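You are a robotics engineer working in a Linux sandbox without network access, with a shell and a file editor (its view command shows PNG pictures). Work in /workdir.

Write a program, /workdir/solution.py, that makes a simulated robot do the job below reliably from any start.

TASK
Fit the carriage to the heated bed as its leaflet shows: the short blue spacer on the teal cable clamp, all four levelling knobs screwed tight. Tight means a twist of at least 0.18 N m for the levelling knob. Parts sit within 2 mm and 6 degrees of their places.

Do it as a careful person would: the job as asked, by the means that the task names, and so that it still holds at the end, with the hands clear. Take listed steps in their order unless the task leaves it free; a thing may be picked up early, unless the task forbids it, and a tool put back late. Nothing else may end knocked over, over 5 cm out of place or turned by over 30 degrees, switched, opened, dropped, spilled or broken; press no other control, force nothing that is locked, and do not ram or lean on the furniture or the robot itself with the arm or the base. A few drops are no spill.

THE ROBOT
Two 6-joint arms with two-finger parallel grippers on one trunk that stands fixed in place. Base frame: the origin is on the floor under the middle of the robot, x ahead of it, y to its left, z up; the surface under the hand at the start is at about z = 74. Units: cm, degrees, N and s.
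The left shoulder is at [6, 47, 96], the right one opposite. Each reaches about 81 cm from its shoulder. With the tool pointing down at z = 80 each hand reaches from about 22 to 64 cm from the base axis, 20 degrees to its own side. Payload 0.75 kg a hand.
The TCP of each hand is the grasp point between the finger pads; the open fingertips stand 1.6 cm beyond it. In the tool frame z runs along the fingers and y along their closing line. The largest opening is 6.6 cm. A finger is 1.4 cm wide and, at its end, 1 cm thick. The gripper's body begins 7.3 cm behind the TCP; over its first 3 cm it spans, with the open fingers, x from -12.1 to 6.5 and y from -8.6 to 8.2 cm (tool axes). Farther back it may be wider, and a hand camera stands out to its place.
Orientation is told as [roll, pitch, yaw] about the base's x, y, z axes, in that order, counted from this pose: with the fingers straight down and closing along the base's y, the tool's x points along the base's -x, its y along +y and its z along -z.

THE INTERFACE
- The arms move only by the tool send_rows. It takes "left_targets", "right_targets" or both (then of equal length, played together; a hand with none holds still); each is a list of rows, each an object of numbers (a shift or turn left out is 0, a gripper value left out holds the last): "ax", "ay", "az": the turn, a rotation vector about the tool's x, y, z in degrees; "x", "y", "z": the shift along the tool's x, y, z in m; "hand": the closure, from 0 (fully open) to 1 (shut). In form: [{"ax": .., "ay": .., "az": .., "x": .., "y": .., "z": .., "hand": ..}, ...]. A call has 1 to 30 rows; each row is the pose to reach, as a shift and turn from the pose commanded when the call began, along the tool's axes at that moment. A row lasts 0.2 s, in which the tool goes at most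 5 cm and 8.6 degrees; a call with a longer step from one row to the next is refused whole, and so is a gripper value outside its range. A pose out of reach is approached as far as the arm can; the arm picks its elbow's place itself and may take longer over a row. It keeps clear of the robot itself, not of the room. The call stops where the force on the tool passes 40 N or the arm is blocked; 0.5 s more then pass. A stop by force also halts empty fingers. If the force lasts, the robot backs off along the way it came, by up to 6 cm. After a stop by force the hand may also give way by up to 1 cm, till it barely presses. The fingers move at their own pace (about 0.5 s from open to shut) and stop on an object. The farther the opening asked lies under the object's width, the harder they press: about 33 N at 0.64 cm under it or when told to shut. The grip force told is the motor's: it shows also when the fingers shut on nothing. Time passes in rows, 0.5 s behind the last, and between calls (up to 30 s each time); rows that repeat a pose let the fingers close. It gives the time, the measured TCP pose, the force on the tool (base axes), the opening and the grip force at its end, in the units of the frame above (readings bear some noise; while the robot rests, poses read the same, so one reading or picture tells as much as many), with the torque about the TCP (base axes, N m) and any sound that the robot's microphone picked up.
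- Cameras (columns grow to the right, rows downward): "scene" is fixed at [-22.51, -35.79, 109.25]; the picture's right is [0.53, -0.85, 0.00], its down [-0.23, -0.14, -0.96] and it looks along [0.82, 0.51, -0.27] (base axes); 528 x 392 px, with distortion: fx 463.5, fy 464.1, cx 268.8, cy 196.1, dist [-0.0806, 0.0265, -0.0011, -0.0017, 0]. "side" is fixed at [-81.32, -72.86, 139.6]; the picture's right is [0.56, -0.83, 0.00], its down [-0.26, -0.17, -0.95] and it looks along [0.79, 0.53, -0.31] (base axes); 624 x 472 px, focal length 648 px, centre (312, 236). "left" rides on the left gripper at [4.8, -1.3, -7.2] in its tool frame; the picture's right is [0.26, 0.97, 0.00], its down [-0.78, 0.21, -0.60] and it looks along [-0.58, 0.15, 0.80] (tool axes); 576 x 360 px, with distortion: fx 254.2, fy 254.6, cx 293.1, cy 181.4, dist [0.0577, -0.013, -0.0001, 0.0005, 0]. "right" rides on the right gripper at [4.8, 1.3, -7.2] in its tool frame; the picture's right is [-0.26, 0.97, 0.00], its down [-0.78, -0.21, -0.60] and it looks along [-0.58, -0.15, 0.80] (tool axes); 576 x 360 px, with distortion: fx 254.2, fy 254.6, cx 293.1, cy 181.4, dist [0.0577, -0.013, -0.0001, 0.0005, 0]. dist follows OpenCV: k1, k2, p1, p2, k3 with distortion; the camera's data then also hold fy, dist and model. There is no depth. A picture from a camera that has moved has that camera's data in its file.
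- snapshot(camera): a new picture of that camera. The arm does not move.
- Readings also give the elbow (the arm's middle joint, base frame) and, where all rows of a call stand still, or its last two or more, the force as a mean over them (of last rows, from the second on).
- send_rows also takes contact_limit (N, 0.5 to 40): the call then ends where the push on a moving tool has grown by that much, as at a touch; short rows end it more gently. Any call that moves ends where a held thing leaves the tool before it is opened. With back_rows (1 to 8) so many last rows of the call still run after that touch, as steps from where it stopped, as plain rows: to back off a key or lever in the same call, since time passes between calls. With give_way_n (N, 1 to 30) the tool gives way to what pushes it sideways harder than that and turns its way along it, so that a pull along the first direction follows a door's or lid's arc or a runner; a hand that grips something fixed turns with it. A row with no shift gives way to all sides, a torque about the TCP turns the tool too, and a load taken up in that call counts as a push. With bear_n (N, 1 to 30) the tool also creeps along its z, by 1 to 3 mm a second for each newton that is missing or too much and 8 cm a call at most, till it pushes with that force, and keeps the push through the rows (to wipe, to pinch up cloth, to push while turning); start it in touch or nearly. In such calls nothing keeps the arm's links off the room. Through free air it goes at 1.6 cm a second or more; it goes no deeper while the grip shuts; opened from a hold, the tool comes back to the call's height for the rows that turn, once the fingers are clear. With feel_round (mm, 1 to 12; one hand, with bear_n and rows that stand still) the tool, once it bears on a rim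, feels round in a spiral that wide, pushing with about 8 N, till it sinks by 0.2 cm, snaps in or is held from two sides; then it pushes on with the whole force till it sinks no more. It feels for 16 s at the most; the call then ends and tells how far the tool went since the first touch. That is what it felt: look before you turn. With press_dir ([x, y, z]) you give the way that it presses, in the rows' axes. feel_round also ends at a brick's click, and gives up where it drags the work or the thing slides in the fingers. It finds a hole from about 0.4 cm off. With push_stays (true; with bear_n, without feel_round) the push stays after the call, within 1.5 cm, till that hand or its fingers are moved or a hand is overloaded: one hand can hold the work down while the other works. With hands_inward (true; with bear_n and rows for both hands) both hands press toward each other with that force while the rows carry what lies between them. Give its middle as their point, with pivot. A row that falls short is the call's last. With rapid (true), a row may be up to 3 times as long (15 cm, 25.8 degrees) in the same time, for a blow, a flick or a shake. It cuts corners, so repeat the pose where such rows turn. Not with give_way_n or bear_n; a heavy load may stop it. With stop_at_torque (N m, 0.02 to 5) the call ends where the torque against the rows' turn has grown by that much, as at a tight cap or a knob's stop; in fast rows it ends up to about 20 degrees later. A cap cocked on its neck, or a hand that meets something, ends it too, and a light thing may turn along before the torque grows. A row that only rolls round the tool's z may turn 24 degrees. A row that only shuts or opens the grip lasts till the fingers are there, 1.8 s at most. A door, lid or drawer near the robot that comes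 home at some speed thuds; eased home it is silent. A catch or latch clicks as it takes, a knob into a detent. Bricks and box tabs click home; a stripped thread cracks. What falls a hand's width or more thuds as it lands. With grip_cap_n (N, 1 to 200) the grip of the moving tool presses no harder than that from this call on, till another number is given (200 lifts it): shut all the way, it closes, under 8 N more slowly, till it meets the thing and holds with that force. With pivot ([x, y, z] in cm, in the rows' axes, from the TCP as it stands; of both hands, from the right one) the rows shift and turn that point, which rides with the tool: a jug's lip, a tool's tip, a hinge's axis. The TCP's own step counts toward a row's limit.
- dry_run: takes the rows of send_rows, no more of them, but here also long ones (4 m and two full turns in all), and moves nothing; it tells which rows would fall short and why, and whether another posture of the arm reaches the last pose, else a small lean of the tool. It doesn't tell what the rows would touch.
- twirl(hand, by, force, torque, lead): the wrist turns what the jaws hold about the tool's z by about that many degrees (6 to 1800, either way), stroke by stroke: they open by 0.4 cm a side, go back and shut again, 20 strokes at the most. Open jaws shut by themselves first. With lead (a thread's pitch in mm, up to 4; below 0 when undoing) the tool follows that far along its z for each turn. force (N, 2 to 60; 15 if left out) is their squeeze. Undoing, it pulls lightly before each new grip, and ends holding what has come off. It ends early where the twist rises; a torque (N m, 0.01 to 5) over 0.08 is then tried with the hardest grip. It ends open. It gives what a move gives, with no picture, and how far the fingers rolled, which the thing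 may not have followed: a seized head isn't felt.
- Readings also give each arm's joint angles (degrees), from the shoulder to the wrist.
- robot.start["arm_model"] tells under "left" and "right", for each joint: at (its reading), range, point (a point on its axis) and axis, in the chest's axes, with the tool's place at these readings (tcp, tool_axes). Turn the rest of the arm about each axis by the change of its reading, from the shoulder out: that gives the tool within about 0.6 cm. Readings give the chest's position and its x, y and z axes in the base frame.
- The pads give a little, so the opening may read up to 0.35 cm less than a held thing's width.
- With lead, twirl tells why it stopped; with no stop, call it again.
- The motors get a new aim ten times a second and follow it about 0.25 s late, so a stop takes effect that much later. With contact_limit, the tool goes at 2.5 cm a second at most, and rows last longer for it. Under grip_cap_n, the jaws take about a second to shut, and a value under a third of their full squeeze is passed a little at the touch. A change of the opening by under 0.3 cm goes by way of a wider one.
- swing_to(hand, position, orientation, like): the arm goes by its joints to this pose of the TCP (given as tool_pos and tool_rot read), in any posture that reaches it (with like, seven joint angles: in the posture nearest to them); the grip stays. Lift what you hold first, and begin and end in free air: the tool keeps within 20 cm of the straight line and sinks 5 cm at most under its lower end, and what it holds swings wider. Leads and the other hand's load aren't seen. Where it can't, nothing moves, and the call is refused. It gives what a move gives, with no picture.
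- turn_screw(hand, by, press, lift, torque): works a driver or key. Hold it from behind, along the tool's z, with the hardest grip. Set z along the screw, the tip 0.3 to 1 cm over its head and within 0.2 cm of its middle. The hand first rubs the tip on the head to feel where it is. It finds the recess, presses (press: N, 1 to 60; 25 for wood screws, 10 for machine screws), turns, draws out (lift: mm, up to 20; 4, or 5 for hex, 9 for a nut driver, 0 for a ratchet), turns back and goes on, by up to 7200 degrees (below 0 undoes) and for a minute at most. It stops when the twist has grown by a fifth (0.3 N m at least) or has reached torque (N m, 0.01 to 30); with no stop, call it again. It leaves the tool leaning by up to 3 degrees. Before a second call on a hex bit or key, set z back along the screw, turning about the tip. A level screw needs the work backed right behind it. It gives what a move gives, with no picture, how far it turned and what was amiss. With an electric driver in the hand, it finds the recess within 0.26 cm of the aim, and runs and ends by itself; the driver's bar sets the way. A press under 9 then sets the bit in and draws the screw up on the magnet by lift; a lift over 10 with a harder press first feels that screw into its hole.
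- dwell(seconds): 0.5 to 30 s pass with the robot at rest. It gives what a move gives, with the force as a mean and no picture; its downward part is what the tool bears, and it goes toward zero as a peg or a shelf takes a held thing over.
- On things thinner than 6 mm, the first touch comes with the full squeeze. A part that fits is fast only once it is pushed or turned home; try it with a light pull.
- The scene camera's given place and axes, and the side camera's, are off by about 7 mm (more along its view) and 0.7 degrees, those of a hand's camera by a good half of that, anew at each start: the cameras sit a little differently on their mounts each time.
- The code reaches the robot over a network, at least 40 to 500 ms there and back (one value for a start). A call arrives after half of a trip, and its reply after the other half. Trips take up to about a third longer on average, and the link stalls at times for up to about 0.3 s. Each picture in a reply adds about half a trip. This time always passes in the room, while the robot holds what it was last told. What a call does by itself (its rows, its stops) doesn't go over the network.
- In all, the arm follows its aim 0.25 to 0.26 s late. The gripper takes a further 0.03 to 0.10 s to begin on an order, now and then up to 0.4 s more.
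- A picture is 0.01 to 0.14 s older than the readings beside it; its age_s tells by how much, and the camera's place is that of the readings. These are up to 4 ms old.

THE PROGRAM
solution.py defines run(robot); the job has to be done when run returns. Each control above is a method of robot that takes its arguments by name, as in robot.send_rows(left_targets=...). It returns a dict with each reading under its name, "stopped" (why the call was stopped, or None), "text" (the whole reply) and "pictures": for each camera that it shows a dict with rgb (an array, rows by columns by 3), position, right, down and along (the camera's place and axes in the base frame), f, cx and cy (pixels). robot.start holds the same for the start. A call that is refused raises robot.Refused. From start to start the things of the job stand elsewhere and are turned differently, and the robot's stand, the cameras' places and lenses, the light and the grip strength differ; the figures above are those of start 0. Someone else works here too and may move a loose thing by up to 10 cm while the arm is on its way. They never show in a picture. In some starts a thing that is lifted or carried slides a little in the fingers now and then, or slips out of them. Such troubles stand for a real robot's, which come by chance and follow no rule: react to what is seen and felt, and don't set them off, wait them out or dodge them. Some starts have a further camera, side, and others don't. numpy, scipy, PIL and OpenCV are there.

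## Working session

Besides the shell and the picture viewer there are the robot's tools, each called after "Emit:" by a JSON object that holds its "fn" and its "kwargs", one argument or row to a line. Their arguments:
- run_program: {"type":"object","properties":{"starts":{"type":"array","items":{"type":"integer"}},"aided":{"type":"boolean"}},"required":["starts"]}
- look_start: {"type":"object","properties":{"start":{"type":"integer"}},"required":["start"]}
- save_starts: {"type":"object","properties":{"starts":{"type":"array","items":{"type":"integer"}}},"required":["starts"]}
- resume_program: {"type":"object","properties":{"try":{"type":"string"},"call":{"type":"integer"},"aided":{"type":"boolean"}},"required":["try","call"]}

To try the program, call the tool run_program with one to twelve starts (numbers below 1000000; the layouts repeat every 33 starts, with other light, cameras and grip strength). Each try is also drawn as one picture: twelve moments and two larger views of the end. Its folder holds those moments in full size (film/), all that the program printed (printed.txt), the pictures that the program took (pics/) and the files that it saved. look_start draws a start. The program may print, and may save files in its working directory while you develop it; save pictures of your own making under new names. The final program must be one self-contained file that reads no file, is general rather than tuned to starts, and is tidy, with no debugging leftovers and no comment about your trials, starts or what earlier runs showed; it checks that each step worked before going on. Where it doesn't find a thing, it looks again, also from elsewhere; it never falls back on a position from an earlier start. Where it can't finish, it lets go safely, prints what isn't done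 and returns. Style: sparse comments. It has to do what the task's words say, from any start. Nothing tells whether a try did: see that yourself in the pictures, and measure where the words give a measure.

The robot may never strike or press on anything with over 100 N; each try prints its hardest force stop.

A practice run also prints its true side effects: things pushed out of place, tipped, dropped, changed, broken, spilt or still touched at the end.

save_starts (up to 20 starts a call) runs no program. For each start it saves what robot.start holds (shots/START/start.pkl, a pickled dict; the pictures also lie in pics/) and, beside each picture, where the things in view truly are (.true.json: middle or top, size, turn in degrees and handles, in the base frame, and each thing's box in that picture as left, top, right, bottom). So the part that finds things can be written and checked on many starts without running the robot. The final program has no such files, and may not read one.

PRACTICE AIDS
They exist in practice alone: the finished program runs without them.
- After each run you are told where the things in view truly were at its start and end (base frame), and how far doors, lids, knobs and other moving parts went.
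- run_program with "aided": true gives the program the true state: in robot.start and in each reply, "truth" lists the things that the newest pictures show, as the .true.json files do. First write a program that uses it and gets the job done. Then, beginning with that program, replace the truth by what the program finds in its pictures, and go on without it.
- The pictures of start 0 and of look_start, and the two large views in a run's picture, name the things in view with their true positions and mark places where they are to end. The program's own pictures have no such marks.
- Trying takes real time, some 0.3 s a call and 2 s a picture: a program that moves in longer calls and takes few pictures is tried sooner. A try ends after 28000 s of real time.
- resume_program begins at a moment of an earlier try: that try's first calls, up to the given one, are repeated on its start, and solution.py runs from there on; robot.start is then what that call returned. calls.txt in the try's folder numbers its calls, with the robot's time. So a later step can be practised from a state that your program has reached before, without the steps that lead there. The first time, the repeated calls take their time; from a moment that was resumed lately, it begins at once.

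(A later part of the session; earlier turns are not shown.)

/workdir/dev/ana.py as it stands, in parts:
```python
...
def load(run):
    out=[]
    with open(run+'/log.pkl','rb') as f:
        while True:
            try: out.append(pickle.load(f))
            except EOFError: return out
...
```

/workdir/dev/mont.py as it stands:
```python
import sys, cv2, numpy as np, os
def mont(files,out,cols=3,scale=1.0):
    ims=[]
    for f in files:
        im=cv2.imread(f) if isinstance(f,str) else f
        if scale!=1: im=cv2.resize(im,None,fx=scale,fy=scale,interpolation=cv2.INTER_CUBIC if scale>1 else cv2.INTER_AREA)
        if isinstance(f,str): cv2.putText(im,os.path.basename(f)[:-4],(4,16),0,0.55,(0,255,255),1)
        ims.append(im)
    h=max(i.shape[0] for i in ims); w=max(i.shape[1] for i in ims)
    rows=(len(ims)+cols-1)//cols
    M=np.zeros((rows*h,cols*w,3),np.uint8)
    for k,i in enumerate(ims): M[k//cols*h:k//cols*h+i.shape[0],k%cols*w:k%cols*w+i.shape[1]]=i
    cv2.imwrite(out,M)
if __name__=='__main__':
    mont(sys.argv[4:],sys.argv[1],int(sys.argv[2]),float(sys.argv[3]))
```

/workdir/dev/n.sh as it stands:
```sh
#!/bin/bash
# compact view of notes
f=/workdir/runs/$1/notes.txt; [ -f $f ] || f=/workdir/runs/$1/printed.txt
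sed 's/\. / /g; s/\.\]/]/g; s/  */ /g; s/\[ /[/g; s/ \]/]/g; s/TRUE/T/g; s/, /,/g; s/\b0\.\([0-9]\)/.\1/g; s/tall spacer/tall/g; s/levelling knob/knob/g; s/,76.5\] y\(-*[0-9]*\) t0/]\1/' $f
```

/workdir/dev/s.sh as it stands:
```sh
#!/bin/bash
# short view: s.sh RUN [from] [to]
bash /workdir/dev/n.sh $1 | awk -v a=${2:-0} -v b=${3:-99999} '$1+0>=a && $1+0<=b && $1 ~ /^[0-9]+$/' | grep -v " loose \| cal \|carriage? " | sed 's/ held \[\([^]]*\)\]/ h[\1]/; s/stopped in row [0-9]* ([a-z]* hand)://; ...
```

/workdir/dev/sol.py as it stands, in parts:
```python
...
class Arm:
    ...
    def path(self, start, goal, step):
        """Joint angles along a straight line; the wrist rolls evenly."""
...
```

```bash
cd /workdir && W=250 bash dev/s.sh 020_start0 194 420 | grep -v "firm\|hover\|inspect" | cut -c1-215
```

```text
 194 455 CHECKPOINT knob
 200 472 plan knob 1.58 left <[-0 0 1.22] z[0 0 -1] y60>
 204 486 at [-.11 .07 .05] F[1.2,-1.1,3.4] T[.12,.22,.0] gap5.54 
 207 490 picked <[.11 0 1.17] z[0 0 -1] y60> <[.08 .03 1.08] z[-.01 0 -1] y180> 61 .77 F[-.6,-.4,-6.3] T[-.09,-.22,.01] gap3.80 
 207 490 destination 1.58 <[-6 7.2 3.6] z[0 0 1] y80> 3
 212 505 offset [.12 .2 .31] .23 h[.1 .03 1.07] .25 74 .95 bed 73 .97 F [2.4 -.6 2.8] T [40.6,12.8,79.2] y75 t4 T [46.9,5.4]-89
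 214 509 offset [.08 .16 .44] .18 h[.09 .03 1.07] .18 73 .94 bed 73 .97 F [.8 -1.4 2.4] T [40.5,12.7,79.3] y75 t4 T [46.9,5.4]-89
 216 513 offset [.15 -.01 .47] .15 h[.09 .03 1.07] .17 74 .95 bed 73 .97 F [1.1 -.8 2.5] T [40.6,12.5,79.4] y75 t4 T [46.9,5.4]-89
 218 516 offset [-.07 -.08 -.2] .11 h[.18 .01 .97] .45 71 .91 bed 62 .97 F [-1.9 2.2 10.5] T [40.5,12.4,78.7] T [47.0,5.3]-89
 220 522 stroke 283.63 .08 [-0 .15 1.46] F[1.1,.0,-1.7] T[.25,.25,.08] gap3.71 T [40.6,12.6,78.7] T [47.0,5.4]-90
 223 533 stroke 608.77 -.03 [.08 .02 1.72] F[-1.8,.4,.4] T[.44,-.33,-.03] gap3.76 T [40.6,12.5,78.6] T [47.0,5.3]-90
 226 544 stroke 933.96 .03 [.1 .04 1.68] F[-1.2,.8,-.4] T[.41,-.27,.03] gap3.77 T [40.5,12.6,78.5] T [46.9,5.4]-90
 229 555 stroke 1258.91 .02 [.08 .02 1.66] F[1.7,-2.5,.3] T[.37,.1,.02] gap3.76 T [40.5,12.5,78.5] T [46.9,5.4]-90
 232 568 stroke 1584.03 .00 [.14 .09 1.59] F[-3.6,2.6,.3] T[.43,-.2,.0] gap3.69 T [40.4,12.6,78.4] T [46.8,5.4]-90
 235 584 stroke 1909.44 .04 [.22 -.07 1.53] F[-5.4,5.4,.5] T[.29,-.16,.04] gap3.65 T [40.5,12.5,78.3] T [46.6,5.1]-92
 238 598 STOPPED F[.7,-1.3,-.5] T[.32,-.08,-.29] gap3.70 [' the torque grew by the amount asked']
 238 598 stroke 2186.43 -.29 [.24 .15 1.48] F[.7,-1.3,-.5] T[.32,-.08,-.29] gap3.70 [' the torque grew by the amount asked'] T [40.6,12.5,78.2] T [46.6,5.0]-93
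 253 622 CHECKPOINT knob
 253 622 slide [-1.83 2.27 0] left <[0 .57 4.09] z[-0 -.17 -.98] y-90>
 263 645 slid [.19 .18 -.01] T [45.0,7.6]-92
 268 658 plan knob 1.49 left <[-0 -0 1.22] z[0 0 -1] y60>
 272 672 at [-.35 -.68 .04] F[1.7,.2,2.9] T[.06,.26,.0] gap5.58 
 273 677 at [-.23 -.6 .13] F[2.6,.6,4.1] T[.08,.26,-.02] gap5.58 
 274 681 at [-.18 -.5 .15] F[1.8,.9,3.5] T[.06,.25,-.04] gap5.58 
 277 685 picked <[.18 0 1.07] z[-.01 -.01 -1] y60> <[.23 .03 1.12] z[.02 0 -1] y180> 64 .81 F[3.9,-.7,-4.9] T[-.05,-.28,-.03] gap3.81 
 277 685 destination 1.61 <[6 7.2 3.6] z[0 0 1] y40> 0
 282 698 offset [.12 .39 .42] .41 h[.24 .04 1.12] -.68 75 .95 bed 48 .83 F [.6 -.7 3.1] T [50.9,15.0,79.3] y-147 t4 T [45.0,7.6]-92
 284 702 offset [.09 .19 .45] .21 h[.24 .04 1.12] -.65 73 .92 bed 50 .82 F [2.7 -1.3 3.3] T [50.9,14.8,79.3] y-147 t4 T [45.0,7.6]-92
 286 707 offset [.01 .09 .38] .09 h[.24 .04 1.12] -.71 72 .91 bed 52 .84 F [1.8 -1.3 3] T [50.8,14.7,79.2] y-147 t4 T [45.0,7.6]-92
 288 710 offset [.01 -.02 -.11] .02 h[.25 .04 1.11] -.44 74 .94 bed 53 .80 F [-4.5 3.5 10.2] T [50.8,14.6,78.7] y-147 t4 T [45.0,7.6]-91
 289 716 STOPPED F[-1.4,.5,2.3] T[-.34,-.4,-.01] gap3.75 ['the left tool went since the first touch: [.01,.03,-.16]',' it sank and bears again,or is held from two sides; the commanded']
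 290 716 offset [-.03 -.01 -.13] .03 h[.3 .02 .97] -.19 71 .91 bed 53 .83 F [-1.4 .5 2.3] T [50.8,14.6,78.7] T [45.0,7.6]-92
 292 721 stroke 232.35 .03 [.4 .04 1.86] F[4.8,-3.2,-.2] T[.14,.22,.03] gap3.76 T [51.5,14.6,79.0] y-21 t1 T [45.1,7.6]-92
 294 727 TROUBLE the knob left the fingers
 308 758 CHECKPOINT knob
 314 775 plan knob 1.58 left <[0 0 1.22] z[0 0 -1] y60>
 318 790 at [-.11 -.06 .06] F[-2.2,.6,2.6] T[.1,.21,-.03] gap5.57 
 321 794 picked <[.12 0 1.15] z[-.01 -.01 -1] y60> <[.12 .01 1.12] z[-0 0 -1] y180> 69 .93 F[-.7,-.4,-5.5] T[-.06,-.31,.04] gap3.69 
 321 794 destination 1.61 <[6 7.2 3.6] z[0 0 1] y40> 0
 326 807 offset [.17 .05 .49] .18 h[.1 .02 1.16] .00 69 .93 bed 56 .84 F [1 .4 1.8] T [51.1,14.6,79.3] T [45.1,7.5]-92
 328 811 offset [.15 .06 .52] .16 h[.11 .02 1.15] .19 69 .93 bed 56 .84 F [2.2 -.7 2.8] T [51.1,14.6,79.3] y21 t1 T [45.1,7.5]-92
 330 815 offset [.07 .08 .46] .11 h[.11 .02 1.14] .40 69 .95 bed 53 .80 F [.7 -.4 3.2] T [51.0,14.7,79.3] y20 t1 T [45.1,7.5]-92
 332 818 offset [-.04 -.02 -.12] .04 h[.13 .02 1.12] .14 70 .95 bed 59 .88 F [4.4 -2.7 11] T [50.9,14.6,78.7] T [45.1,7.6]-92
 333 830 STOPPED F[-11.0,7.2,-2.0] T[-.1,-.35,-.05] gap3.72 ['the left tool went since the first touch: [-.07,.08,-.01]',' it sank and bears again,or is held from two sides; the commanded']
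 334 830 offset [.17 -.02 -.05] .17 h[.07 .05 1.06] -1.22 68 .91 bed 56 .80 F [-11 7.2 -2] T [50.9,14.6,79.0] y23 t1 T [45.1,7.6]-91
 337 836 offset [-.01 .06 .32] .06 h[.07 .05 1.06] -1.18 69 .92 bed 57 .83 F [1.5 -.8 2] T [50.8,14.7,79.2] y23 t5 T [45.1,7.6]-91
 339 839 offset [.09 .06 -.19] .11 h[.03 .05 1.11] -2.02 67 .88 bed 58 .84 F [-1 2.9 9.7] T [50.8,14.7,78.8] y23 t4 T [45.0,7.6]-91
 341 844 stroke 233.37 .02 [.21 -.04 1.7] F[3.1,-2.1,.7] T[.14,.19,.02] gap3.70 T [51.2,14.7,78.9] y150 t4 T [45.0,7.6]-91
 343 851 TROUBLE the knob left the fingers
 357 882 CHECKPOINT knob
 363 898 plan knob inf None None
 363 898 TROUBLE there is no way to take hold of a knob
 368 907 CHECKPOINT knob
 373 919 plan knob inf None None
 373 919 TROUBLE there is no way to take hold of a knob
 378 928 CHECKPOINT knob
 383 941 plan knob inf None None
 383 941 TROUBLE there is no way to take hold of a knob
 388 950 CHECKPOINT knob
 393 963 plan knob inf None None
 393 963 TROUBLE there is no way to take hold of a knob
 393 963 FAILED Traceback (most recent call last):
 393 963 cpu 64.41
```

```bash
cd /workdir && cat tmp/rows.py; python3 tmp/rows.py 020_start0 266 275; python3 tmp/rows.py 020_start25 365 372;  python3 tmp/rows.py 020_start25 424 429; python3 tmp/rows.py 020_start25 483 490
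```

```text
import sys,pickle; sys.path.insert(0,'dev')
from sol import *
from ana import load
import types
L=load('runs/%s'%sys.argv[1]); a,b=int(sys.argv[2]),int(sys.argv[3]); full=len(sys.argv)>4
rob=types.SimpleNamespace(start=L[0][2]); arms={s:Arm(rob,s) for s in('left','right')}
for i,(n,kw,r) in enumerate(L):
    if n=='send_rows':
        s='left' if 'left_targets' in kw else 'right'; A=arms[s]; T0=A.aim
        for k,rw in enumerate(kw[s+'_targets']):
            tw=np.array([rw[k] for k in('x','y','z','ax','ay','az')])/np.repeat([0.01,1/DEG],3)
            A.aim=T0@from_twist(tw); A.aimed=A.joints(A.aim,A.aimed)
            if full and a<=i<=b and k%int(sys.argv[4])==0: print('      ',A.aim[:3,3].round(1),A.aimed.round(0))
        A.read(r)
        if a<=i<=b: print(i,'%.1f'%r['t'],s[0],len(kw[s+'_targets']),np.array(r[s+'_joint angles'])[JOINTS],'lead',(A.aimed-A.q).round(1),r[s+'_tool_pos'],r[s+'_contact_force'],r[s+'_finger_gap'],[x[:140] for x in r['text'].split('\n') if not x.startswith(('left','right','chest','t:'))])
        if r['stopped']: A.aim=told_pose(r,s); A.aimed=A.q
    elif n=='swing_to':
        s=kw['hand']; A=arms[s]; A.aim=told_pose({s+'_tool_pos':kw['position'],s+'_tool_rot':kw['orientation']},s); A.aimed=A.joints(A.aim,A.q); A.read(r)
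        if a<=i<=b: print(i,'swing',(A.aimed-A.q).round(1),r[s+'_tool_pos'],[x[:140] for x in r['text'].split('\n') if not x.startswith(('left','right','chest','t:'))])
266 655.8 l 20 [  8.2  20.5 109.1  -1.5  50.6 -39.9] lead [ 0.   1.7 -2.5 -1.3  1.3 -1. ] [44.79, 41.82, 82.91] [-7.6, 0.6, 0.8] 6.58 []
267 657.9 l 6 [  6.6  21.8 108.9  -1.5  49.6 -54.4] lead [ 0.1  1.6 -1.7 -1.4  0.8 -0.4] [45.07, 42.84, 82.05] [1.1, -1.0, 3.5] 6.58 []
269 663.6 l 16 [  12.4   27.8   99.9   -2.    52.5 -111.4] lead [ 0.2  1.7 -1.7 -0.9  0.8 -1.3] [48.08, 38.3, 81.49] [1.8, -0.3, 3.4] 5.58 []
270 667.1 l 13 [  12.4   30.3  100.3   -1.7   49.6 -111.7] lead [ 0.2  1.6 -1.6 -1.   0.7 -0.6] [48.07, 38.2, 79.4] [1.6, 0.0, 3.4] 5.58 []
272 672.3 l 18 [  12.6   34.2   99.8   -2.5   47.  -112.1] lead [ 0.2  1.6 -1.7 -1.1  0.9 -0.8] [48.13, 38.25, 76.68] [1.7, 0.2, 2.9] 5.58 []
273 676.9 l 18 [  12.6   34.5   99.5   -2.8   47.1 -112.5] lead [ 0.2  1.7 -1.9 -1.1  1.1 -0.4] [48.26, 38.31, 76.59] [2.6, 0.6, 4.1] 5.58 []
274 681.4 l 18 [  12.6   34.8   98.8   -3.    47.7 -112.4] lead [ 0.2  1.5 -1.5 -1.   0.6 -0.5] [48.38, 38.31, 76.58] [1.8, 0.9, 3.5] 5.58 []
275 683.4 l 2 [  12.6   34.8   98.9   -2.8   47.6 -112.5] lead [ 0.2  1.5 -1.6 -1.1  0.7 -0.4] [48.36, 38.26, 76.54] [2.0, 0.1, 8.1] 3.81 []
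366 847.1 l 16 [  15.2   38.2   82.1    3.7   59.6 -105.4] lead [ 0.3  1.5 -1.5 -0.8  0.3 -0.8] [53.15, 33.05, 80.78] [2.0, -0.6, 3.2] 5.59 []
367 850.4 l 13 [  15.1   40.1   83.2    3.8   56.4 -105.6] lead [ 0.4  1.8 -2.1 -0.8  0.9 -0.2] [53.05, 33.2, 78.64] [2.0, -0.4, 3.8] 5.59 []
369 855.1 l 18 [  15.4   42.9   82.9    3.6   54.4 -106. ] lead [ 0.2  1.9 -2.  -0.8  0.6 -0.4] [53.03, 32.93, 76.47] [-1.6, 0.5, 6.2] 5.56 []
370 859.4 l 18 [  15.4   43.2   82.3    3.3   54.6 -106.2] lead [ 0.2  1.7 -1.8 -0.7  0.7 -0.3] [53.27, 32.97, 76.48] [-0.1, 0.9, 6.1] 5.57 []
371 863.7 l 18 [  15.4   43.2   82.1    3.3   54.8 -106. ] lead [ 0.2  1.6 -1.9 -0.7  0.6 -0.5] [53.28, 32.97, 76.49] [-1.5, 0.7, 3.2] 5.58 []
372 865.6 l 2 [  15.3   43.3   82.1    3.7   54.8 -106.4] lead [ 0.3  1.5 -1.9 -1.1  0.6 -0.2] [53.29, 32.93, 76.48] [-3.6, 0.7, 4.2] 3.8 []
425 992.4 l 14 [  14.9   37.8   81.7    3.6   60.2 -106.7] lead [ 0.1 -0.  -0.3 -0.1 -0.2 -0.1] [53.37, 33.25, 81.33] [1.5, 0.0, 2.3] 5.57 []
426 995.7 l 13 [  14.9   40.2   82.     3.4   57.5 -106.7] lead [ 0.1 -0.2 -0.1  0.3 -0.1  0.1] [53.49, 33.3, 79.15] [0.9, -0.5, 3.3] 5.57 []
428 1000.5 l 18 [  15.1   42.9   82.2    3.6   54.9 -106.5] lead [-0.  -0.4 -0.   0.1 -0.4  0. ] [53.39, 33.17, 76.71] [-2.2, 1.3, 3.6] 5.57 []
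429 1001.8 l 2 [  15.    42.9   82.2    3.8   54.8 -106.7] lead [ 0.  -0.4 -0.1 -0.2 -0.3  0.2] [53.38, 33.12, 76.68] [-4.4, 0.8, 3.9] 3.67 []
483 1143.4 l 20 [ 50.6  11.6 121.    5.6  40.8  42.5] lead [-0.3  0.8  0.1  0.6 -0.  -1.4] [28.08, 18.14, 84.1] [-2.1, 4.4, 2.5] 5.61 []
484 1145.7 l 8 [ 51.9  15.1 121.    6.4  36.8  77.1] lead [-0.2  1.1  0.2  0.7  0.1 -1.5] [27.74, 17.16, 82.06] [2.2, -0.5, 3.6] 5.61 []
485 1149.0 l 13 [ 52.1  18.4 121.2   6.9  33.2  77.2] lead [-0.5  0.9  0.5  0.8 -0.1 -1.9] [27.78, 16.9, 79.97] [1.2, -1.0, 3.2] 5.61 []
487 1153.7 l 18 [ 51.7  23.  121.7   7.5  29.6  76.3] lead [-0.4  1.   0.6  0.9 -0.4 -2.3] [27.65, 17.51, 76.95] [-0.3, 0.8, 4.2] 5.61 []
488 1158.0 l 18 [ 51.6  23.1 121.8   7.5  29.4  76.3] lead [-0.3  0.9  0.6  1.  -0.2 -2.3] [27.73, 17.52, 76.92] [0.7, -0.7, 3.2] 5.61 []
489 1162.3 l 18 [ 51.6  22.9 121.9   7.7  29.3  76.1] lead [-0.4  1.1  0.4  0.7 -0.1 -2. ] [27.65, 17.54, 76.97] [1.0, -0.1, 2.8] 5.61 []
490 1164.1 l 2 [ 51.7  23.  122.    7.7  29.2  76.2] lead [-0.4  1.1  0.3  0.7  0.  -2.1] [27.62, 17.55, 76.92] [0.7, 1.1, 8.9] 3.68 []
```

```bash
cd /workdir && python3 tmp/rows.py 020_start25 322 364 | cut -c1-260; python3 - <<'E'
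import sys; sys.path.insert(0,'dev')
from ana import load
L=load('runs/020_start25')
print(L[347][2]['text'])
E
```

```text
323 732.7 l 8 [ 51.9  38.7  83.2   3.6  57.8 120.7] lead [ 0.1  1.9 -0.1 -0.5 -1.1  0.4] [35.43, 7.78, 79.93] [-0.9, 4.4, 13.7] 3.76 []
325 734.3 l 2 [ 52.   38.6  83.1   3.4  57.9 120.9] lead [-0.1  0.3 -0.4 -0.3 -0.3  0.2] [35.42, 7.78, 79.97] [-5.6, 6.5, -0.5] 3.76 []
326 737.8 l 14 [  51.9   38.6   83.1    3.5   58.1 -162.2] lead [-0.   0.3 -0.4 -0.4 -0.5 -0.7] [35.4, 7.85, 79.96] [1.7, -2.3, -0.1] 3.76 []
327 738.9 l 2 [  51.9   38.6   83.1    3.5   58.1 -162.5] lead [ 0.2  0.4 -0.7 -0.5 -0.3  0.8] [35.41, 7.85, 79.96] [-4.4, 5.2, -2.3] 3.76 []
328 744.0 l 18 [ 52.   38.6  82.8   3.3  58.1 162.8] lead [ 0.   0.4 -0.3 -0.2 -0.4  0.1] [35.51, 7.65, 80.15] [2.8, -1.9, 2.7] 3.76 []
329 747.7 l 15 [  51.9   38.6   82.9    3.5   57.8 -162.3] lead [ 0.1  0.4 -0.3 -0.5 -0.2 -0.6] [35.52, 7.63, 80.11] [-1.9, 1.9, -0.3] 3.76 []
330 748.8 l 2 [  52.    38.6   82.9    3.4   57.9 -162.1] lead [ 0.1  0.5 -0.3 -0.5 -0.3  0.4] [35.52, 7.63, 80.11] [-2.4, 3.3, -0.5] 3.76 []
331 754.4 l 18 [ 52.1  38.6  82.7   3.2  58.1 163. ] lead [-0.   0.5 -0.2 -0.2 -0.5 -0. ] [35.5, 7.58, 80.17] [-0.1, 0.2, 0.3] 3.67 []
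332 758.9 l 15 [  51.9   38.6   82.8    3.5   57.7 -162.4] lead [ 0.1  0.5 -0.3 -0.5 -0.2 -0.5] [35.57, 7.56, 80.15] [4.2, -3.5, -0.5] 3.7 []
333 760.0 l 2 [  51.9   38.6   82.9    3.6   57.6 -162.2] lead [ 0.1  0.6 -0.4 -0.5 -0.   0.2] [35.56, 7.56, 80.12] [2.8, -1.0, 0.6] 3.7 []
334 764.9 l 18 [ 52.1  38.6  82.9   3.2  57.8 163.2] lead [-0.   0.6 -0.4 -0.3 -0.2 -0.2] [35.46, 7.6, 80.1] [-3.0, 4.2, -0.3] 3.72 []
335 768.6 l 15 [  52.    38.6   82.8    3.5   57.8 -162.2] lead [ 0.1  0.5 -0.4 -0.4 -0.3 -0.7] [35.5, 7.59, 80.11] [-2.2, 4.6, -0.2] 3.69 []
336 769.7 l 2 [  52.    38.6   82.8    3.5   57.8 -162. ] lead [ 0.   0.6 -0.4 -0.4 -0.3  0.1] [35.49, 7.59, 80.1] [0.6, 1.3, -0.2] 3.69 []
337 774.6 l 18 [ 52.1  38.6  83.    3.3  57.7 163. ] lead [-0.1  0.6 -0.4 -0.3 -0.3 -0. ] [35.45, 7.58, 80.03] [0.9, -0.7, 0.1] 3.73 []
338 778.3 l 15 [  52.    38.7   83.     3.5   57.7 -162.3] lead [ 0.   0.6 -0.5 -0.5 -0.2 -0.7] [35.46, 7.6, 80.02] [1.7, -0.4, 1.1] 3.73 []
339 779.4 l 2 [  52.    38.7   83.     3.5   57.7 -162.2] lead [ 0.   0.6 -0.5 -0.5 -0.2  0.3] [35.46, 7.6, 80.01] [1.2, -1.5, -0.2] 3.73 []
340 785.0 l 18 [ 52.   38.7  82.9   3.4  57.7 162.8] lead [ 0.   0.6 -0.4 -0.4 -0.4  0.1] [35.46, 7.6, 80.02] [0.8, 0.5, 1.2] 3.79 []
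341 793.5 l 29 [  52.    38.7   83.     3.6   57.4 -162.3] lead [ 0.1  1.  -0.3 -0.5 -0.7 -0.6] [35.53, 7.58, 79.97] [-0.4, 0.1, 0.9] 3.79 []
342 794.6 l 2 [  52.    38.7   83.     3.6   57.4 -162.4] lead [ 0.1  0.6 -0.4 -0.5 -0.2  0.5] [35.53, 7.58, 79.96] [1.6, -0.5, 1.6] 3.79 []
343 799.7 l 18 [ 52.   38.8  82.9   3.3  57.6 163.2] lead [ 0.   0.6 -0.3 -0.3 -0.4 -0.2] [35.52, 7.59, 80.0] [3.6, -3.3, 2.1] 3.79 []
344 807.8 l 29 [  52.    38.8   83.     3.4   57.3 -161.8] lead [ 0.1  1.  -0.4 -0.5 -0.5 -1.2] [35.54, 7.55, 79.88] [-2.5, 2.4, 3.7] 3.79 []
345 808.9 l 2 [  52.    38.8   83.     3.5   57.3 -162.2] lead [ 0.1  0.6 -0.4 -0.5 -0.   0.8] [35.55, 7.55, 79.88] [-1.2, 2.9, 1.0] 3.79 []
346 814.0 l 18 [ 52.   38.8  83.    3.3  57.6 162.5] lead [ 0.   0.6 -0.5 -0.3 -0.4  0.5] [35.47, 7.67, 79.88] [2.6, -2.6, 1.2] 3.73 []
347 815.5 l 29 [ 52.   38.8  83.    3.3  57.5 146.4] lead [   0.1    1.1   -0.5   -0.3   -0.8 -309.4] [35.51, 7.66, 79.88] [-1.5, 1.4, 0.2] 3.72 ['stopped in row 4 (left hand): the torque grew by the amount asked; the commanded pose is now the measured one']
348 816.6 l 2 [ 52.   38.8  82.9   3.2  57.6 147.1] lead [-0.1  0.2 -0.2 -0.3 -0.5 -0.3] [35.51, 7.66, 79.91] [-8.1, 9.1, -0.1] 3.72 []
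349 817.7 l 2 [ 52.   38.9  82.8   3.2  57.7 147.3] lead [-0.1  0.7 -0.1 -0.3 -1.1 -0.6] [35.52, 7.65, 79.87] [-10.9, 13.6, 4.0] 3.72 []
350 818.8 l 2 [ 52.1  38.9  82.8   3.3  57.4 144.2] lead [-0.1  0.6 -0.  -0.4 -0.9 -2.4] [35.57, 7.55, 79.83] [-1.2, 0.6, 10.0] 3.7 []
351 819.9 l 2 [ 52.1  38.9  82.8   3.3  57.4 139.8] lead [-0.1  0.6 -0.1 -0.4 -0.8 -3. ] [35.57, 7.54, 79.84] [-7.3, 8.3, 6.0] 3.7 []
352 821.1 l 2 [ 52.1  38.9  82.8   3.2  57.4 134.8] lead [-0.1  0.6  0.  -0.4 -0.9 -3.1] [35.58, 7.53, 79.84] [-5.3, 5.9, 7.1] 3.68 []
353 822.2 l 2 [ 52.1  38.9  82.8   3.2  57.4 129.8] lead [-0.1  0.6  0.  -0.3 -0.8 -3.1] [35.59, 7.52, 79.84] [-4.6, 3.4, 6.6] 3.68 []
354 823.3 l 2 [ 52.1  38.9  82.8   3.2  57.4 125. ] lead [-0.1  0.6 -0.  -0.3 -0.7 -3.3] [35.59, 7.51, 79.84] [-1.2, -0.6, 6.5] 3.68 []
355 824.4 l 2 [ 52.1  38.9  82.8   3.2  57.3 120.1] lead [-0.1  0.6  0.  -0.3 -0.8 -3.4] [35.6, 7.5, 79.84] [-2.2, -1.0, 7.9] 3.68 []
356 825.5 l 2 [ 52.1  38.9  82.8   3.2  57.3 115.2] lead [-0.1  0.6  0.1 -0.2 -0.8 -3.5] [35.59, 7.46, 79.88] [-8.2, 7.3, 5.1] 3.68 []
357 826.6 l 2 [ 52.2  38.9  82.8   2.9  57.3 115.5] lead [-0.1  0.3 -0.4 -0.2 -0.3  0.1] [35.58, 7.46, 79.88] [-3.0, 0.7, 2.5] 3.65 []
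358 827.9 l 2 [ 52.1  38.9  82.8   2.8  57.  116.6] lead [-0.   0.3 -0.5 -0.1  0.  -1.2] [35.73, 7.5, 79.87] [1.2, -1.1, 1.1] 5.27 []
359 829.6 l 5 [ 52.   35.8  81.4   2.3  61.8 118.4] lead [ 0.  -1.3 -0.6  0.   0.  -1.4] [35.86, 7.62, 83.14] [-0.6, -0.2, -5.0] 5.27 []
361 834.1 l 12 [19.8 31.4 93.3  3.9 55.  48.3] lead [-0.   2.1 -2.6 -0.8  1.4 -1. ] [48.49, 30.55, 81.51] [1.2, -0.9, 3.5] 6.56 []
363 839.6 l 20 [ 11.5  30.3  93.4   3.9  56.7 -38.1] lead [ 0.2  1.6 -2.4 -1.   0.8 -0.4] [50.05, 36.91, 82.35] [-4.2, 0.5, 1.3] 6.56 []
364 841.5 l 6 [ 10.2  31.4  93.4   3.9  55.3 -51.6] lead [ 0.1  1.5 -1.7 -0.9  0.6 -0.8] [50.47, 37.85, 81.47] [1.9, -0.1, 3.7] 6.56 []
t: 815.5
left_tool_pos: [35.51, 7.66, 79.88]
left_tool_rot: [2.0, 2.1, 96.3]
left_contact_force: [-1.5, 1.4, 0.2]
left_wrist_torque: [-0.09, -0.38, -0.19]
left_finger_gap: 3.72
left_gripper_force: 32.8
left_joint angles: [52.0, 38.8, 0.0, 83.0, 3.3, 57.5, 146.4]
left_elbow: [20.14, 28.45, 115.66]
right_tool_pos: [31.19, -34.45, 99.68]
right_tool_rot: [1.9, -0.2, 1.2]
right_contact_force: [0.2, -0.3, 1.0]
right_wrist_torque: [0.01, 0.02, 0.01]
right_finger_gap: 5.97
right_gripper_force: 0.1
right_joint angles: [25.3, -13.8, 0.0, 117.1, 1.7, 75.8, 23.6]
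right_elbow: [4.78, -47.55, 126.44]
left joints allow a turn about the tool's z of: [320.0, -20.0]
chest position: [-0.01, -0.0, 96.02]
chest axes: [[1.0, 0.0, 0.0], [0.0, 1.0, 0.0], [0.0, 0.0, 1.0]]
stopped in row 4 (left hand): the torque grew by the amount asked; the commanded pose is now the measured one
```

```bash
cd /workdir && cat tmp/plan.py; W=250 bash dev/s.sh 020_start0 357 380 | grep inspect; time python3 tmp/plan.py 0 7 2 2>&1 | cut -c1-200
```

```text
import sys,json,glob; sys.path.insert(0,'/workdir/dev')
from replay import *
def layout(s):
    st=pickle.load(open(f'/workdir/shots/{s}/start.pkl','rb')); job=Job(Fake(st)); th={}
    for f in glob.glob(f'/workdir/shots/{s}/pics/*.true.json'):
        for t in json.load(open(f))['things']: th[(t['name'],tuple(t['centre']))]=t
    T=list(th.values()); b=[t for t in T if t['name']=='heated bed'][0]['centre']
    job.home=job.rig.bed=pose((b[0]-.4,b[1],75.3))
    for t in T:
        k={'tall spacer':TALL,'short spacer':SHORT,'levelling knob':KNOB,'bed carriage':CARRIAGE}.get(t['name'])
        if k is CARRIAGE: job.loose.append(Thing(k,pose(np.array(t['centre'])+.2*UP,turn(UP,t['yaw']-90))))
        elif k: job.loose.append(Thing(k,k.settled(pose(t['centre'],turn((0,1,0),t['tilt']*np.sign(t['centre'][0]-b[0]))))))
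    job.working=job.rig.right
    return job
if __name__=='__main__':
  for s in map(int,sys.argv[1:]):
    job=layout(s); t0=time.time(); out=[]
    def slide(goal): out.append('SLIDE%s'%(goal[:2,3]-job.home[:2,3])); job.rig.bed=goal
    job.slide=slide
    for kind in (TALL,TALL,TALL,SHORT,CARRIAGE,KNOB,KNOB,KNOB,KNOB):
        screws=job.within_reach(job.free_screws(KNOB)) if kind is KNOB else [k for k in job.free_screws(TALL,SHORT) if (k==0)==(kind is SHORT)]
        arm,thing=job.choose(kind,screws); txt=kind.name[0].upper()+str((thing.place-job.home[:3,3])[:2].round())
        for n in range(3):
            cost,arm,held=job.plan(thing,screws)
            if arm is None: txt+=' NOPLAN'; screw=screws[0] if screws else 0; job.loose.remove(thing); break
            job.working=arm; job.loose.remove(thing)
            c,place,screw=job.destination(arm,kind,kind.squared(held),screws,job.blocks())
            txt+=' %s%.0f(%.0f)>%s'%(arm.side[0],lean_of(held),cost,screw if place is not None else 'NOPLACE')
            if screw is not None: break
            thing=Thing(kind,pose(carry(job.rig.bed,job.stage()+kind.height/2*UP))); job.loose.append(thing)
        job.fitted.append(Thing(kind,ON_SCREWS if kind is CARRIAGE else pose(SCREWS[screw]+(2.95 if kind is KNOB else 1.8-kind.height/2)*UP)))
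        out.append(txt)
    print(s,job.home[:2,3],' | '.join(out),'%.0fs'%(time.time()-t0),flush=True)
 363 898 inspect knob <[55.12 11.65 75.79] z[.22 -.23 .95] y15> [.81 .81 .81 .63 .3] T [55.0,11.5,76.1] y-87 t161
 373 919 inspect knob <[55.11 11.65 75.8] z[.22 -.23 .95] y15> [.81 .81 .81 .81 .32] T [55.0,11.5,76.1] y-87 t161
0 [46.5  5.5] T[ 6. 13.] l-0(4)>3 | T[12.  2.] l26(7)>2 | T[18. 13.] l32(9)>1 | S[ 8. 24.] l10(2)>0 | C[ -6. -21.] r-34(11)>0 | L[-10.  30.] l-0(3)>3 | L[ 2. 33.] l-0(5)>0 | SLIDE[-2.  2.] | L[10. 30.
7 [41.5  0.5] T[ 7. 28.] l-0(4)>3 | T[-2. 34.] l18(4)>2 | T[17.  8.] l32(10)>1 | S[13. 10.] l18(3)>0 | C[ -2. -22.] r-10(5)>0 | L[-4. 23.] l-0(4)>3 | L[-10.  31.] l-0(3)>0 | L[14. 28.] l-0(14)>None r-
2 [51.5  0.5] T[-15.  12.] l-0(4)>3 | T[ 7. 28.] l-32(10)>2 | T[17. 27.] l26(18)>None r26(10)>1 | S[13. -9.] r38(23)>None l26(9)>0 | C[  2. -26.] NOPLAN | SLIDE[-5.5 -9. ] | L[-4. 13.] l-26(18)>None r
real	0m29.141s
user	0m28.911s
sys	0m0.428s
```

```bash
cd /workdir && ls shots | wc -l; mkdir -p tmp/p && cp -r dev tmp/p/ && (time python3 tmp/plan.py $(seq 0 32) > tmp/plan_all.txt 2>&1); cut -c1-420 tmp/plan_all.txt | sed 's/\. */ /g; s/  */ /g; s/\[ /[/g; s/ \]/]/g'
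```

```text
33
0 [46 5 5 5] T[6 13] l-0(4)>3 | T[12 2] l26(7)>2 | T[18 13] l32(9)>1 | S[8 24] l10(2)>0 | C[-6 -21] r-34(11)>0 | L[-10 30] l-0(3)>3 | L[2 33] l-0(5)>0 | SLIDE[-2 2] | L[10 30] l-0(5)>2 | SLIDE[-8 -3 5] | L[24 27] l26(18)>None r-0(6)>1 9s
1 [41 5 0 5] T[12 -3] r26(5)>1 | T[16 -6] r26(7)>3 | T[-15 26] l130(31)>None r-0(4)>2 | S[9 23] l10(4)>0 | C[1 -31] r-10(5)>0 | L[-1 17] l-0(4)>3 | L[1 30] l-0(3)>0 | L[-14 17] l-10(16)>None r-0(5)>2 | L[17 5] l26(21)>None r-0(9)>1 9s
2 [51 5 0 5] T[-15 12] l-0(4)>3 | T[7 28] l-32(10)>2 | T[17 27] l26(18)>None r26(10)>1 | S[13 -9] r38(23)>None l26(9)>0 | C[2 -26] NOPLAN | SLIDE[-5 5 -9] | L[-4 13] l-26(18)>None r-0(4)>2 | L[-13 20] l-26(20)>None r-0(5)>1 | L[-5 32] l-26(20)>None r-0(5)>3 | SLIDE[-11 5 -1] | L[13 32] l10(18)>None l-0(3)>0 10s
3 [41 5 5 5] T[2 20] l-0(4)>3 | T[15 1] l26(5)>1 | T[15 -7] r-32(13)>2 | S[10 26] l-0(3)>0 | C[-6 -24] r-28(7)>0 | L[-8 17] l-0(3)>0 | L[13 17] l-0(1)>3 | L[18 23] l-0(5)>2 | SLIDE[-3 5 -3] | L[-14 17] l-10(16)>None r-0(7)>1 8s
4 [46 5 5 5] T[14 31] l-0(4)>3 | T[13 5] l26(6)>2 | T[-16 8] l-50(27)>None l32(9)>1 | S[-8 33] l10(2)>0 | C[-2 -24] r-34(11)>0 | L[-2 17] l-0(3)>3 | L[7 23] l-0(5)>0 | SLIDE[-2 2] | L[-14 21] l-0(7)>2 | SLIDE[-8 -3 5] | L[-14 30] l-26(17)>None r-0(7)>1 9s
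5 [41 5 5 5] T[-6 18] l-0(4)>3 | T[9 32] l10(2)>2 | T[12 -14] r18(6)>1 | S[4 30] l-0(3)>0 | C[-8 -24] r-28(7)>0 | L[-13 16] l-0(3)>0 | L[-3 32] l-0(1)>3 | L[14 5] l18(16)>None l-0(5)>2 | SLIDE[-3 5 -3] | L[23 27] l18(16)>None r-0(7)>1 10s
6 [41 5 5 5] T[-12 2] r-10(3)>2 | T[-0 18] l-0(4)>3 | T[-5 22] l26(5)>1 | S[-2 30] l-0(1)>0 | C[9 -28] r-28(9)>0 | L[2 25] l-0(3)>0 | L[17 13] l10(15)>None l-0(1)>3 | L[15 -0] l26(18)>None l-0(5)>2 | SLIDE[-3 5 -3] | L[19 21] l-40(20)>None r-0(7)>1 9s
7 [41 5 0 5] T[7 28] l-0(4)>3 | T[-2 34] l18(4)>2 | T[17 8] l32(10)>1 | S[13 10] l18(3)>0 | C[-2 -22] r-10(5)>0 | L[-4 23] l-0(4)>3 | L[-10 31] l-0(3)>0 | L[14 28] l-0(14)>None r-0(5)>2 | L[18 17] l18(18)>None r-0(9)>1 9s
8 [41 5 0 5] T[-15 19] l-0(4)>3 | T[12 14] l18(4)>2 | T[15 31] l32(10)>1 | S[5 20] l10(2)>0 | C[-3 -27] r-10(5)>0 | L[0 13] l-0(4)>3 | L[-7 20] l-0(3)>0 | L[9 30] l-0(14)>None r-0(5)>2 | L[29 23] l32(23)>None r-0(9)>1 8s
9 [41 5 0 5] T[-7 11] l-0(4)>3 | T[11 18] l18(4)>2 | T[13 5] l32(10)>1 | S[-15 33] l-10(3)>0 | C[-1 -25] r-10(5)>0 | L[5 25] l-0(4)>3 | L[-5 33] l-0(3)>0 | L[14 31] l-0(14)>None r-0(5)>2 | L[26 26] l26(20)>None r-0(9)>1 9s
10 [41 5 10 5] T[-0 17] l-0(3)>2 | T[-8 30] l-0(2)>3 | T[-15 32] l-122(31)>None l18(2)>1 | S[-15 19] l-0(1)>0 | C[9 -24] r-34(12)>0 | L[5 15] l-0(3)>0 | L[14 7] l-0(3)>3 | L[0 31] l-0(3)>2 | SLIDE[-2 5 2 5] | L[7 29] l-0(3)>1 6s
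11 [46 5 0 5] T[-15 -3] r-0(2)>2 | T[-7 32] l-0(4)>3 | T[16 -10] r32(11)>1 | S[-0 19] l18(6)>0 | C[11 -26] r20(9)>0 | L[7 14] l-0(4)>3 | SLIDE[-6 -0 5] | L[-5 26] l-0(3)>0 | L[8 30] l-0(14)>None r-0(4)>2 | L[14 24] l10(17)>None r-0(6)>1 9s
12 [41 5 0 5] T[-2 18] l-0(4)>3 | T[7 32] l18(4)>2 | T[20 8] l32(13)>1 | S[13 33] l10(2)>0 | C[-2 -24] r-10(5)>0 | L[-13 -2] r-0(2)>2 | L[-9 30] l-0(4)>3 | L[15 24] l-0(3)>0 | L[-14 8] l-26(16)>None r-0(9)>1 9s
13 [41 5 0 5] T[-6 21] l-0(4)>3 | T[13 17] l18(4)>2 | T[18 20] l32(10)>1 | S[15 28] l10(2)>0 | C[4 -24] r-10(5)>0 | L[0 27] l-0(4)>3 | L[-8 32] l-0(3)>0 | L[-15 12] l-10(16)>None r-0(5)>2 | L[6 30] l-0(16)>None r-0(9)>1 9s
14 [46 5 5 5] T[-10 12] l-0(4)>3 | T[1 30] l18(3)>2 | T[7 32] l32(9)>1 | S[6 12] l10(2)>0 | C[0 -21] r-34(11)>0 | L[-8 28] l-0(3)>3 | L[12 18] l-0(6)>0 | SLIDE[-2 2] | L[-14 21] l-0(7)>2 | SLIDE[-8 -3 5] | L[17 29] l10(15)>None r-0(6)>1 8s
15 [41 5 5 5] T[-12 -5] r-0(2)>2 | T[-13 6] l-0(4)>3 | T[-9 28] l26(5)>1 | S[-2 18] l-0(1)>0 | C[2 -31] r-28(7)>0 | L[12 26] l-0(3)>0 | L[-8 34] l-0(1)>3 | L[17 5] l26(17)>None l-0(5)>2 | SLIDE[-3 5 -3] | L[18 -2] l32(22)>None r-0(7)>1 9s
16 [41 5 0 5] T[4 17] l-0(4)>3 | T[11 13] l18(4)>2 | T[-5 30] l32(10)>1 | S[8 20] l10(2)>0 | C[8 -20] r-10(5)>0 | L[-13 -6] r-0(2)>2 | L[-13 22] l-0(4)>3 | L[14 22] l-0(3)>0 | L[11 33] l-0(14)>None r-0(9)>1 9s
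17 [41 5 0 5] T[-12 11] r18(3)>1 | T[4 21] l-0(4)>3 | T[18 -9] r26(9)>2 | S[16 4] l26(9)>0 | C[7 -23] r-10(5)>0 | L[-4 13] l-0(4)>3 | L[7 29] l-0(3)>0 | L[-14 -3] l-10(16)>None r-0(5)>2 | L[15 29] l-0(16)>None r-0(9)>1 10s
18 [46 5 0 5] T[-16 24] l-0(4)>3 | T[6 29] l26(7)>2 | T[20 27] l18(18)>None r18(6)>1 | S[-6 21] l18(6)>0 | C[-1 -30] r-20(6)>0 | L[-12 16] l-0(3)>3 | SLIDE[-6 -0 5] | L[0 19] l-0(3)>0 | L[1 31] l-0(14)>None r-0(4)>2 | L[14 5] l32(23)>None r-0(6)>1 9s
19 [41 5 0 5] T[14 -11] r18(3)>1 | T[4 19] l-0(4)>3 | T[1 29] l18(4)>2 | S[12 19] l10(2)>0 | C[10 -28] r-10(5)>0 | L[-2 23] l-0(4)>3 | L[-11 32] l-0(3)>0 | L[15 10] l18(16)>None r-0(5)>2 | L[14 31] l-0(16)>None r-0(9)>1 9s
20 [41 5 0 5] T[9 19] l-0(4)>3 | T[4 26] l18(4)>2 | T[20 14] l32(10)>1 | S[10 28] l10(2)>0 | C[-3 -23] r-10(5)>0 | L[-11 29] l-0(4)>3 | L[14 1] l32(20)>None l-0(3)>0 | L[19 24] l44(22)>None r-0(5)>2 | L[19 8] l58(31)>None r-0(9)>1 9s
21 [41 5 0 5] T[12 18] l-0(4)>3 | T[15 -6] r26(8)>1 | T[-16 8] l122(30)>None r-0(4)>2 | S[-8 13] l10(4)>0 | C[9 -20] r-10(5)>0 | L[6 13] l-0(4)>3 | L[-11 22] l-0(3)>0 | L[3 23] l-0(14)>None r-0(5)>2 | L[13 29] l-0(16)>None r-0(9)>1 9s
22 [41 5 5 5] T[14 8] l10(4)>2 | T[13 19] l-0(2)>3 | T[-12 28] l26(5)>1 | S[-15 14] l-0(1)>0 | C[9 -27] r-28(7)>0 | L[-13 8] l-0(3)>0 | L[1 30] l-0(1)>3 | L[-14 -4] l-26(16)>None l-0(5)>2 | SLIDE[-3 5 -3] | L[16 -8] r32(23)>None r-0(5)>1 9s
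23 [41 5 0 5] T[7 26] l-0(4)>3 | T[12 28] l18(4)>2 | T[12 32] l32(10)>1 | S[-11 12] l10(2)>0 | C[-2 -31] r-10(5)>0 | L[-10 19] l-0(4)>3 | L[15 21] l-0(4)>0 | L[7 32] l-0(14)>None r-0(5)>2 | L[18 9] l26(20)>None r-0(9)>1 9s
24 [41 5 10 5] T[15 12] l-0(3)>2 | T[11 17] l-0(2)>3 | T[20 23] l18(2)>1 | S[18 3] l18(3)>0 | C[2 -32] r-34(12)>0 | L[-10 28] l-0(3)>0 | L[13 26] l-0(1)>3 | L[2 32] l-0(3)>2 | SLIDE[-2 5 2 5] | L[13 3] l10(15)>None l-0(3)>1 7s
25 [41 5 0 5] T[-3 14] l-0(4)>3 | T[16 12] l18(4)>2 | T[3 26] l32(10)>1 | S[2 33] l10(2)>0 | C[-3 -23] r-10(5)>0 | L[-6 23] l-0(4)>3 | L[12 32] l-0(3)>0 | L[-14 17] l-32(16)>None r-0(5)>2 | L[15 1] l32(22)>None r-0(9)>1 9s
26 [41 5 0 5] T[2 16] l-0(4)>3 | T[16 25] l18(4)>2 | T[16 29] l32(10)>1 | S[10 26] l10(2)>0 | C[7 -24] r-10(5)>0 | L[-10 18] l-0(4)>3 | L[-7 29] l-0(3)>0 | L[4 32] l-0(14)>None r-0(5)>2 | L[15 4] l26(20)>None r-0(9)>1 9s
27 [41 5 0 5] T[14 27] l-0(4)>3 | T[20 24] l18(4)>2 | T[20 10] l32(11)>1 | S[-15 22] l130(27)>None l10(2)>0 | C[4 -25] r-10(5)>0 | L[-6 25] l-0(4)>3 | L[6 29] l-0(3)>0 | L[-14 32] l-26(16)>None r-0(5)>2 | L[16 -6] r26(19)>None r-0(7)>1 8s
28 [41 5 0 5] T[-11 14] l-0(4)>3 | T[-8 15] l18(4)>2 | T[-6 32] l32(10)>1 | S[-12 22] l10(2)>0 | C[4 -30] r-10(5)>0 | L[4 23] l-0(4)>3 | L[14 30] l-0(3)>0 | L[18 10] l26(18)>None r-0(5)>2 | L[17 -0] r38(24)>None r-0(7)>1 8s
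29 [41 5 0 5] T[-15 17] l-0(4)>3 | T[4 25] l18(4)>2 | T[20 24] l32(10)>1 | S[-3 23] l10(2)>0 | C[-0 -26] r-10(5)>0 | L[6 16] l-0(4)>3 | L[-6 28] l-0(3)>0 | L[14 32] l-0(14)>None r-0(5)>2 | L[18 15] l18(18)>None r-0(9)>1 8s
30 [41 5 5 5] T[6 18] l-0(4)>3 | T[14 -10] r26(8)>1 | T[17 -3] l32(12)>2 | S[14 2] l18(3)>0 | C[3 -26] r-28(7)>0 | L[4 13] l-0(3)>0 | L[1 27] l-0(1)>3 | L[11 31] l-0(5)>2 | SLIDE[-2 5 -4] | L[-14 -5] l-26(16)>None r-0(6)>1 8s
31 [46 5 5 5] T[-12 -2] r-10(2)>2 | T[-15 19] l10(9)>3 | T[-15 13] l-50(27)>None l32(9)>1 | S[18 26] l18(3)>0 | C[6 -29] r-34(11)>0 | L[-13 24] l-0(3)>3 | L[-8 32] l-0(5)>0 | SLIDE[-2 2] | L[0 -15] r-0(7)>2 | SLIDE[-8 -3 5] | L[9 31] l-0(16)>None r-0(7)>1 8s
32 [41 5 0 5] T[-6 27] l-0(4)>3 | T[1 32] l18(4)>2 | T[15 4] l32(10)>1 | S[10 30] l10(2)>0 | C[12 -25] r-10(5)>0 | L[-10 -16] r-0(2)>2 | L[-10 22] l-0(4)>3 | L[13 18] l-0(4)>0 | L[16 -2] r32(23)>None r-0(7)>1 8s
real	4m47.840s
user	4m44.583s
sys	0m3.348s
```

```bash
cd /workdir && python3 tmp/rows.py 020_start0 215 223 | cut -c1-170;  python3 tmp/rows.py 020_start0 285 294 | cut -c1-170; python3 tmp/rows.py 020_start0 335 343 | cut -c1-170; python3 tmp/rows.py 020_start25 439 447 | cut -c1-170
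```

```text
215 513.2 l 13 [ 45.7  38.6  82.4  -2.6  59.5 121.5] lead [ 0.  -0.1  1.   0.4 -0.6  0.1] [40.72, 12.54, 80.32] [1.1, -0.8, 2.5] 3.8 []
217 516.4 l 8 [ 45.8  39.3  82.8  -2.6  58.3 121.6] lead [-0.1  0.3  0.8  0.3 -0.6 -0.1] [40.58, 12.46, 79.55] [-1.9, 2.2, 10.5] 3.72 []
219 518.4 l 2 [ 45.9  39.3  82.8  -2.6  58.3 121.7] lead [-0.2 -1.1  0.5  0.3 -0.3 -0.2] [40.58, 12.45, 79.55] [-1.2, 2.3, -2.2] 3.72 []
220 522.5 l 14 [  45.9   39.3   82.6   -2.9   58.7 -161.9] lead [-0.2 -1.2  0.6  0.4 -0.6 -1.1] [40.62, 12.52, 79.59] [1.1, 0.0, -1.7] 3.71 []
221 523.7 l 2 [  45.9   39.3   82.2   -2.7   59.2 -162.2] lead [-0.1 -1.2  0.6  0.2 -0.6  0.2] [40.62, 12.44, 79.76] [-6.8, 6.9, -4.2] 3.71 []
222 529.5 l 18 [ 45.9  39.4  82.   -2.8  59.3 162.9] lead [-0.2 -1.2  0.8  0.5 -0.6  0.1] [40.72, 12.37, 79.85] [-4.7, 6.1, 0.5] 3.76 []
223 533.4 l 15 [  45.9   39.4   81.9   -2.8   59.4 -162.2] lead [-0.1 -1.2  0.9  0.4 -0.8 -0.8] [40.71, 12.39, 79.85] [-1.8, 0.4, 0.4] 3.76 []
285 706.6 l 13 [36.7 52.1 56.7 -3.2 72.2 70.6] lead [ 0.3  1.2 -0.7 -0.1  0.3 -1. ] [51.08, 14.74, 80.16] [1.8, -1.3, 3.0] 3.79 []
287 709.6 l 7 [36.7 52.5 56.8 -3.2 71.6 70.7] lead [ 0.2  1.5 -0.6 -0.2 -0.1 -1. ] [51.07, 14.68, 79.65] [-4.5, 3.5, 10.2] 3.79 []
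289 715.6 l 3 [36.7 52.9 56.4 -3.1 71.8 70.7] lead [ 0.3  1.2 -0.3 -0.2 -0.4 -1.1] [51.11, 14.74, 79.49] [-1.4, 0.5, 2.3] 3.75 ['the left tool went since the first touch:
291 717.7 l 2 [36.8 52.9 55.7 -3.4 72.3 70.1] lead [ 0.  -0.1 -0.1 -0.2 -0.1 -0.4] [51.26, 14.56, 79.85] [-7.6, 6.6, -0.5] 3.76 []
292 720.8 l 11 [  36.8   52.9   55.7   -3.7   72.2 -162.1] lead [ 0.   0.1 -0.3  0.1  0.1 -0.8] [51.31, 14.63, 79.86] [4.8, -3.2, -0.2] 3.76 []
293 722.1 l 2 [  36.8   52.8   56.1   -3.6   71.8 -162.9] lead [ 0.2 -0.5  0.1  0.3 -0.  -0.6] [51.26, 14.62, 79.7] [8.5, -6.4, 1.4] 3.76 []
294 727.4 l 18 [ 37.   52.8  56.3  -3.4  71.8 162.8] lead [ 0.  -0.5  0.1  0.1 -0.1  0.1] [51.07, 14.47, 79.69] [1.3, 0.7, -0.8] 0.02 ['heard: thud, thud']
335 832.8 l 4 [36.9 48.4 62.8 -3.5 65.7 70.8] lead [-0.1 -2.3  0.5  0.1 -0.3 -0.1] [51.02, 14.59, 80.72] [-1.0, 0.3, -5.0] 3.72 []
336 836.4 l 13 [36.6 52.2 56.6 -2.8 72.2 70.9] lead [ 0.1  0.3  1.   0.2 -0.8 -0.1] [51.01, 14.7, 80.0] [1.5, -0.8, 2.0] 3.7 []
338 839.3 l 7 [36.6 52.7 56.7 -2.8 71.5 70.9] lead [ 0.1  0.7  1.2  0.3 -1.2 -0.2] [51.04, 14.66, 79.54] [-1.0, 2.9, 9.7] 3.7 []
340 841.4 l 2 [36.6 52.7 56.6 -2.8 71.7 70.9] lead [-0.  -0.6  0.5  0.  -0.5 -0.1] [51.02, 14.67, 79.58] [-7.3, 5.8, -1.7] 3.7 []
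341 844.5 l 11 [  36.6   52.7   56.4   -2.8   71.8 -162.4] lead [ 0.  -0.7  0.8 -0.  -0.6 -0.6] [51.11, 14.61, 79.67] [3.1, -2.1, 0.7] 3.7 []
342 845.8 l 2 [  36.6   52.5   56.8   -2.8   71.3 -162.6] lead [ 0.1 -1.1  1.4 -0.1 -0.8  0.3] [51.11, 14.61, 79.64] [11.0, -8.1, 3.9] 3.7 []
343 850.9 l 18 [ 36.7  52.5  57.3  -2.8  70.9 162.9] lead [-0.  -1.   0.8 -0.1 -0.4  0.1] [50.95, 14.58, 79.45] [10.2, -7.3, 0.3] 0.31 []
439 1023.6 l 13 [40.1 51.6 57.1  3.7 71.1 81.2] lead [ 0.  -0.3 -0.4  0.4 -0.1  0.1] [47.85, 10.16, 80.42] [3.4, -2.7, 2.5] 3.71 []
441 1026.2 l 7 [40.1 52.1 57.2  3.7 70.4 81.2] lead [ 0.  -0.1 -0.1  0.3 -0.6  0.1] [47.86, 10.12, 79.92] [-5.2, 5.1, 6.8] 3.71 []
443 1027.7 l 2 [40.1 52.2 56.8  3.8 70.8 81.1] lead [-0.1 -1.5 -0.1  0.1 -0.3 -0.1] [47.88, 10.11, 80.01] [4.5, -3.9, 0.5] 3.71 []
444 1031.0 l 12 [  39.9   52.2   57.     3.7   70.6 -162.6] lead [ 0.1 -1.5 -0.3  0.1 -0.2 -0.4] [47.98, 10.27, 79.92] [-1.7, 3.1, -0.6] 3.71 []
445 1032.1 l 2 [  39.9   52.2   57.     3.7   70.6 -162.7] lead [ 0.2 -1.6 -0.2  0.2 -0.1  0.3] [47.98, 10.27, 79.92] [4.2, -1.6, -0.7] 3.71 []
446 1037.0 l 18 [ 40.1  52.2  56.7   3.8  70.7 163. ] lead [ 0.1 -1.6 -0.   0.1 -0.1  0.1] [47.97, 10.09, 80.06] [-1.6, 3.2, -0.3] 3.68 []
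447 1042.0 l 15 [  39.9   52.1   56.9    3.8   70.4 -162.2] lead [ 0.3 -1.7  0.   0.1  0.  -0.8] [48.08, 10.16, 79.99] [-2.6, 4.6, -0.7] 3.68 []
```

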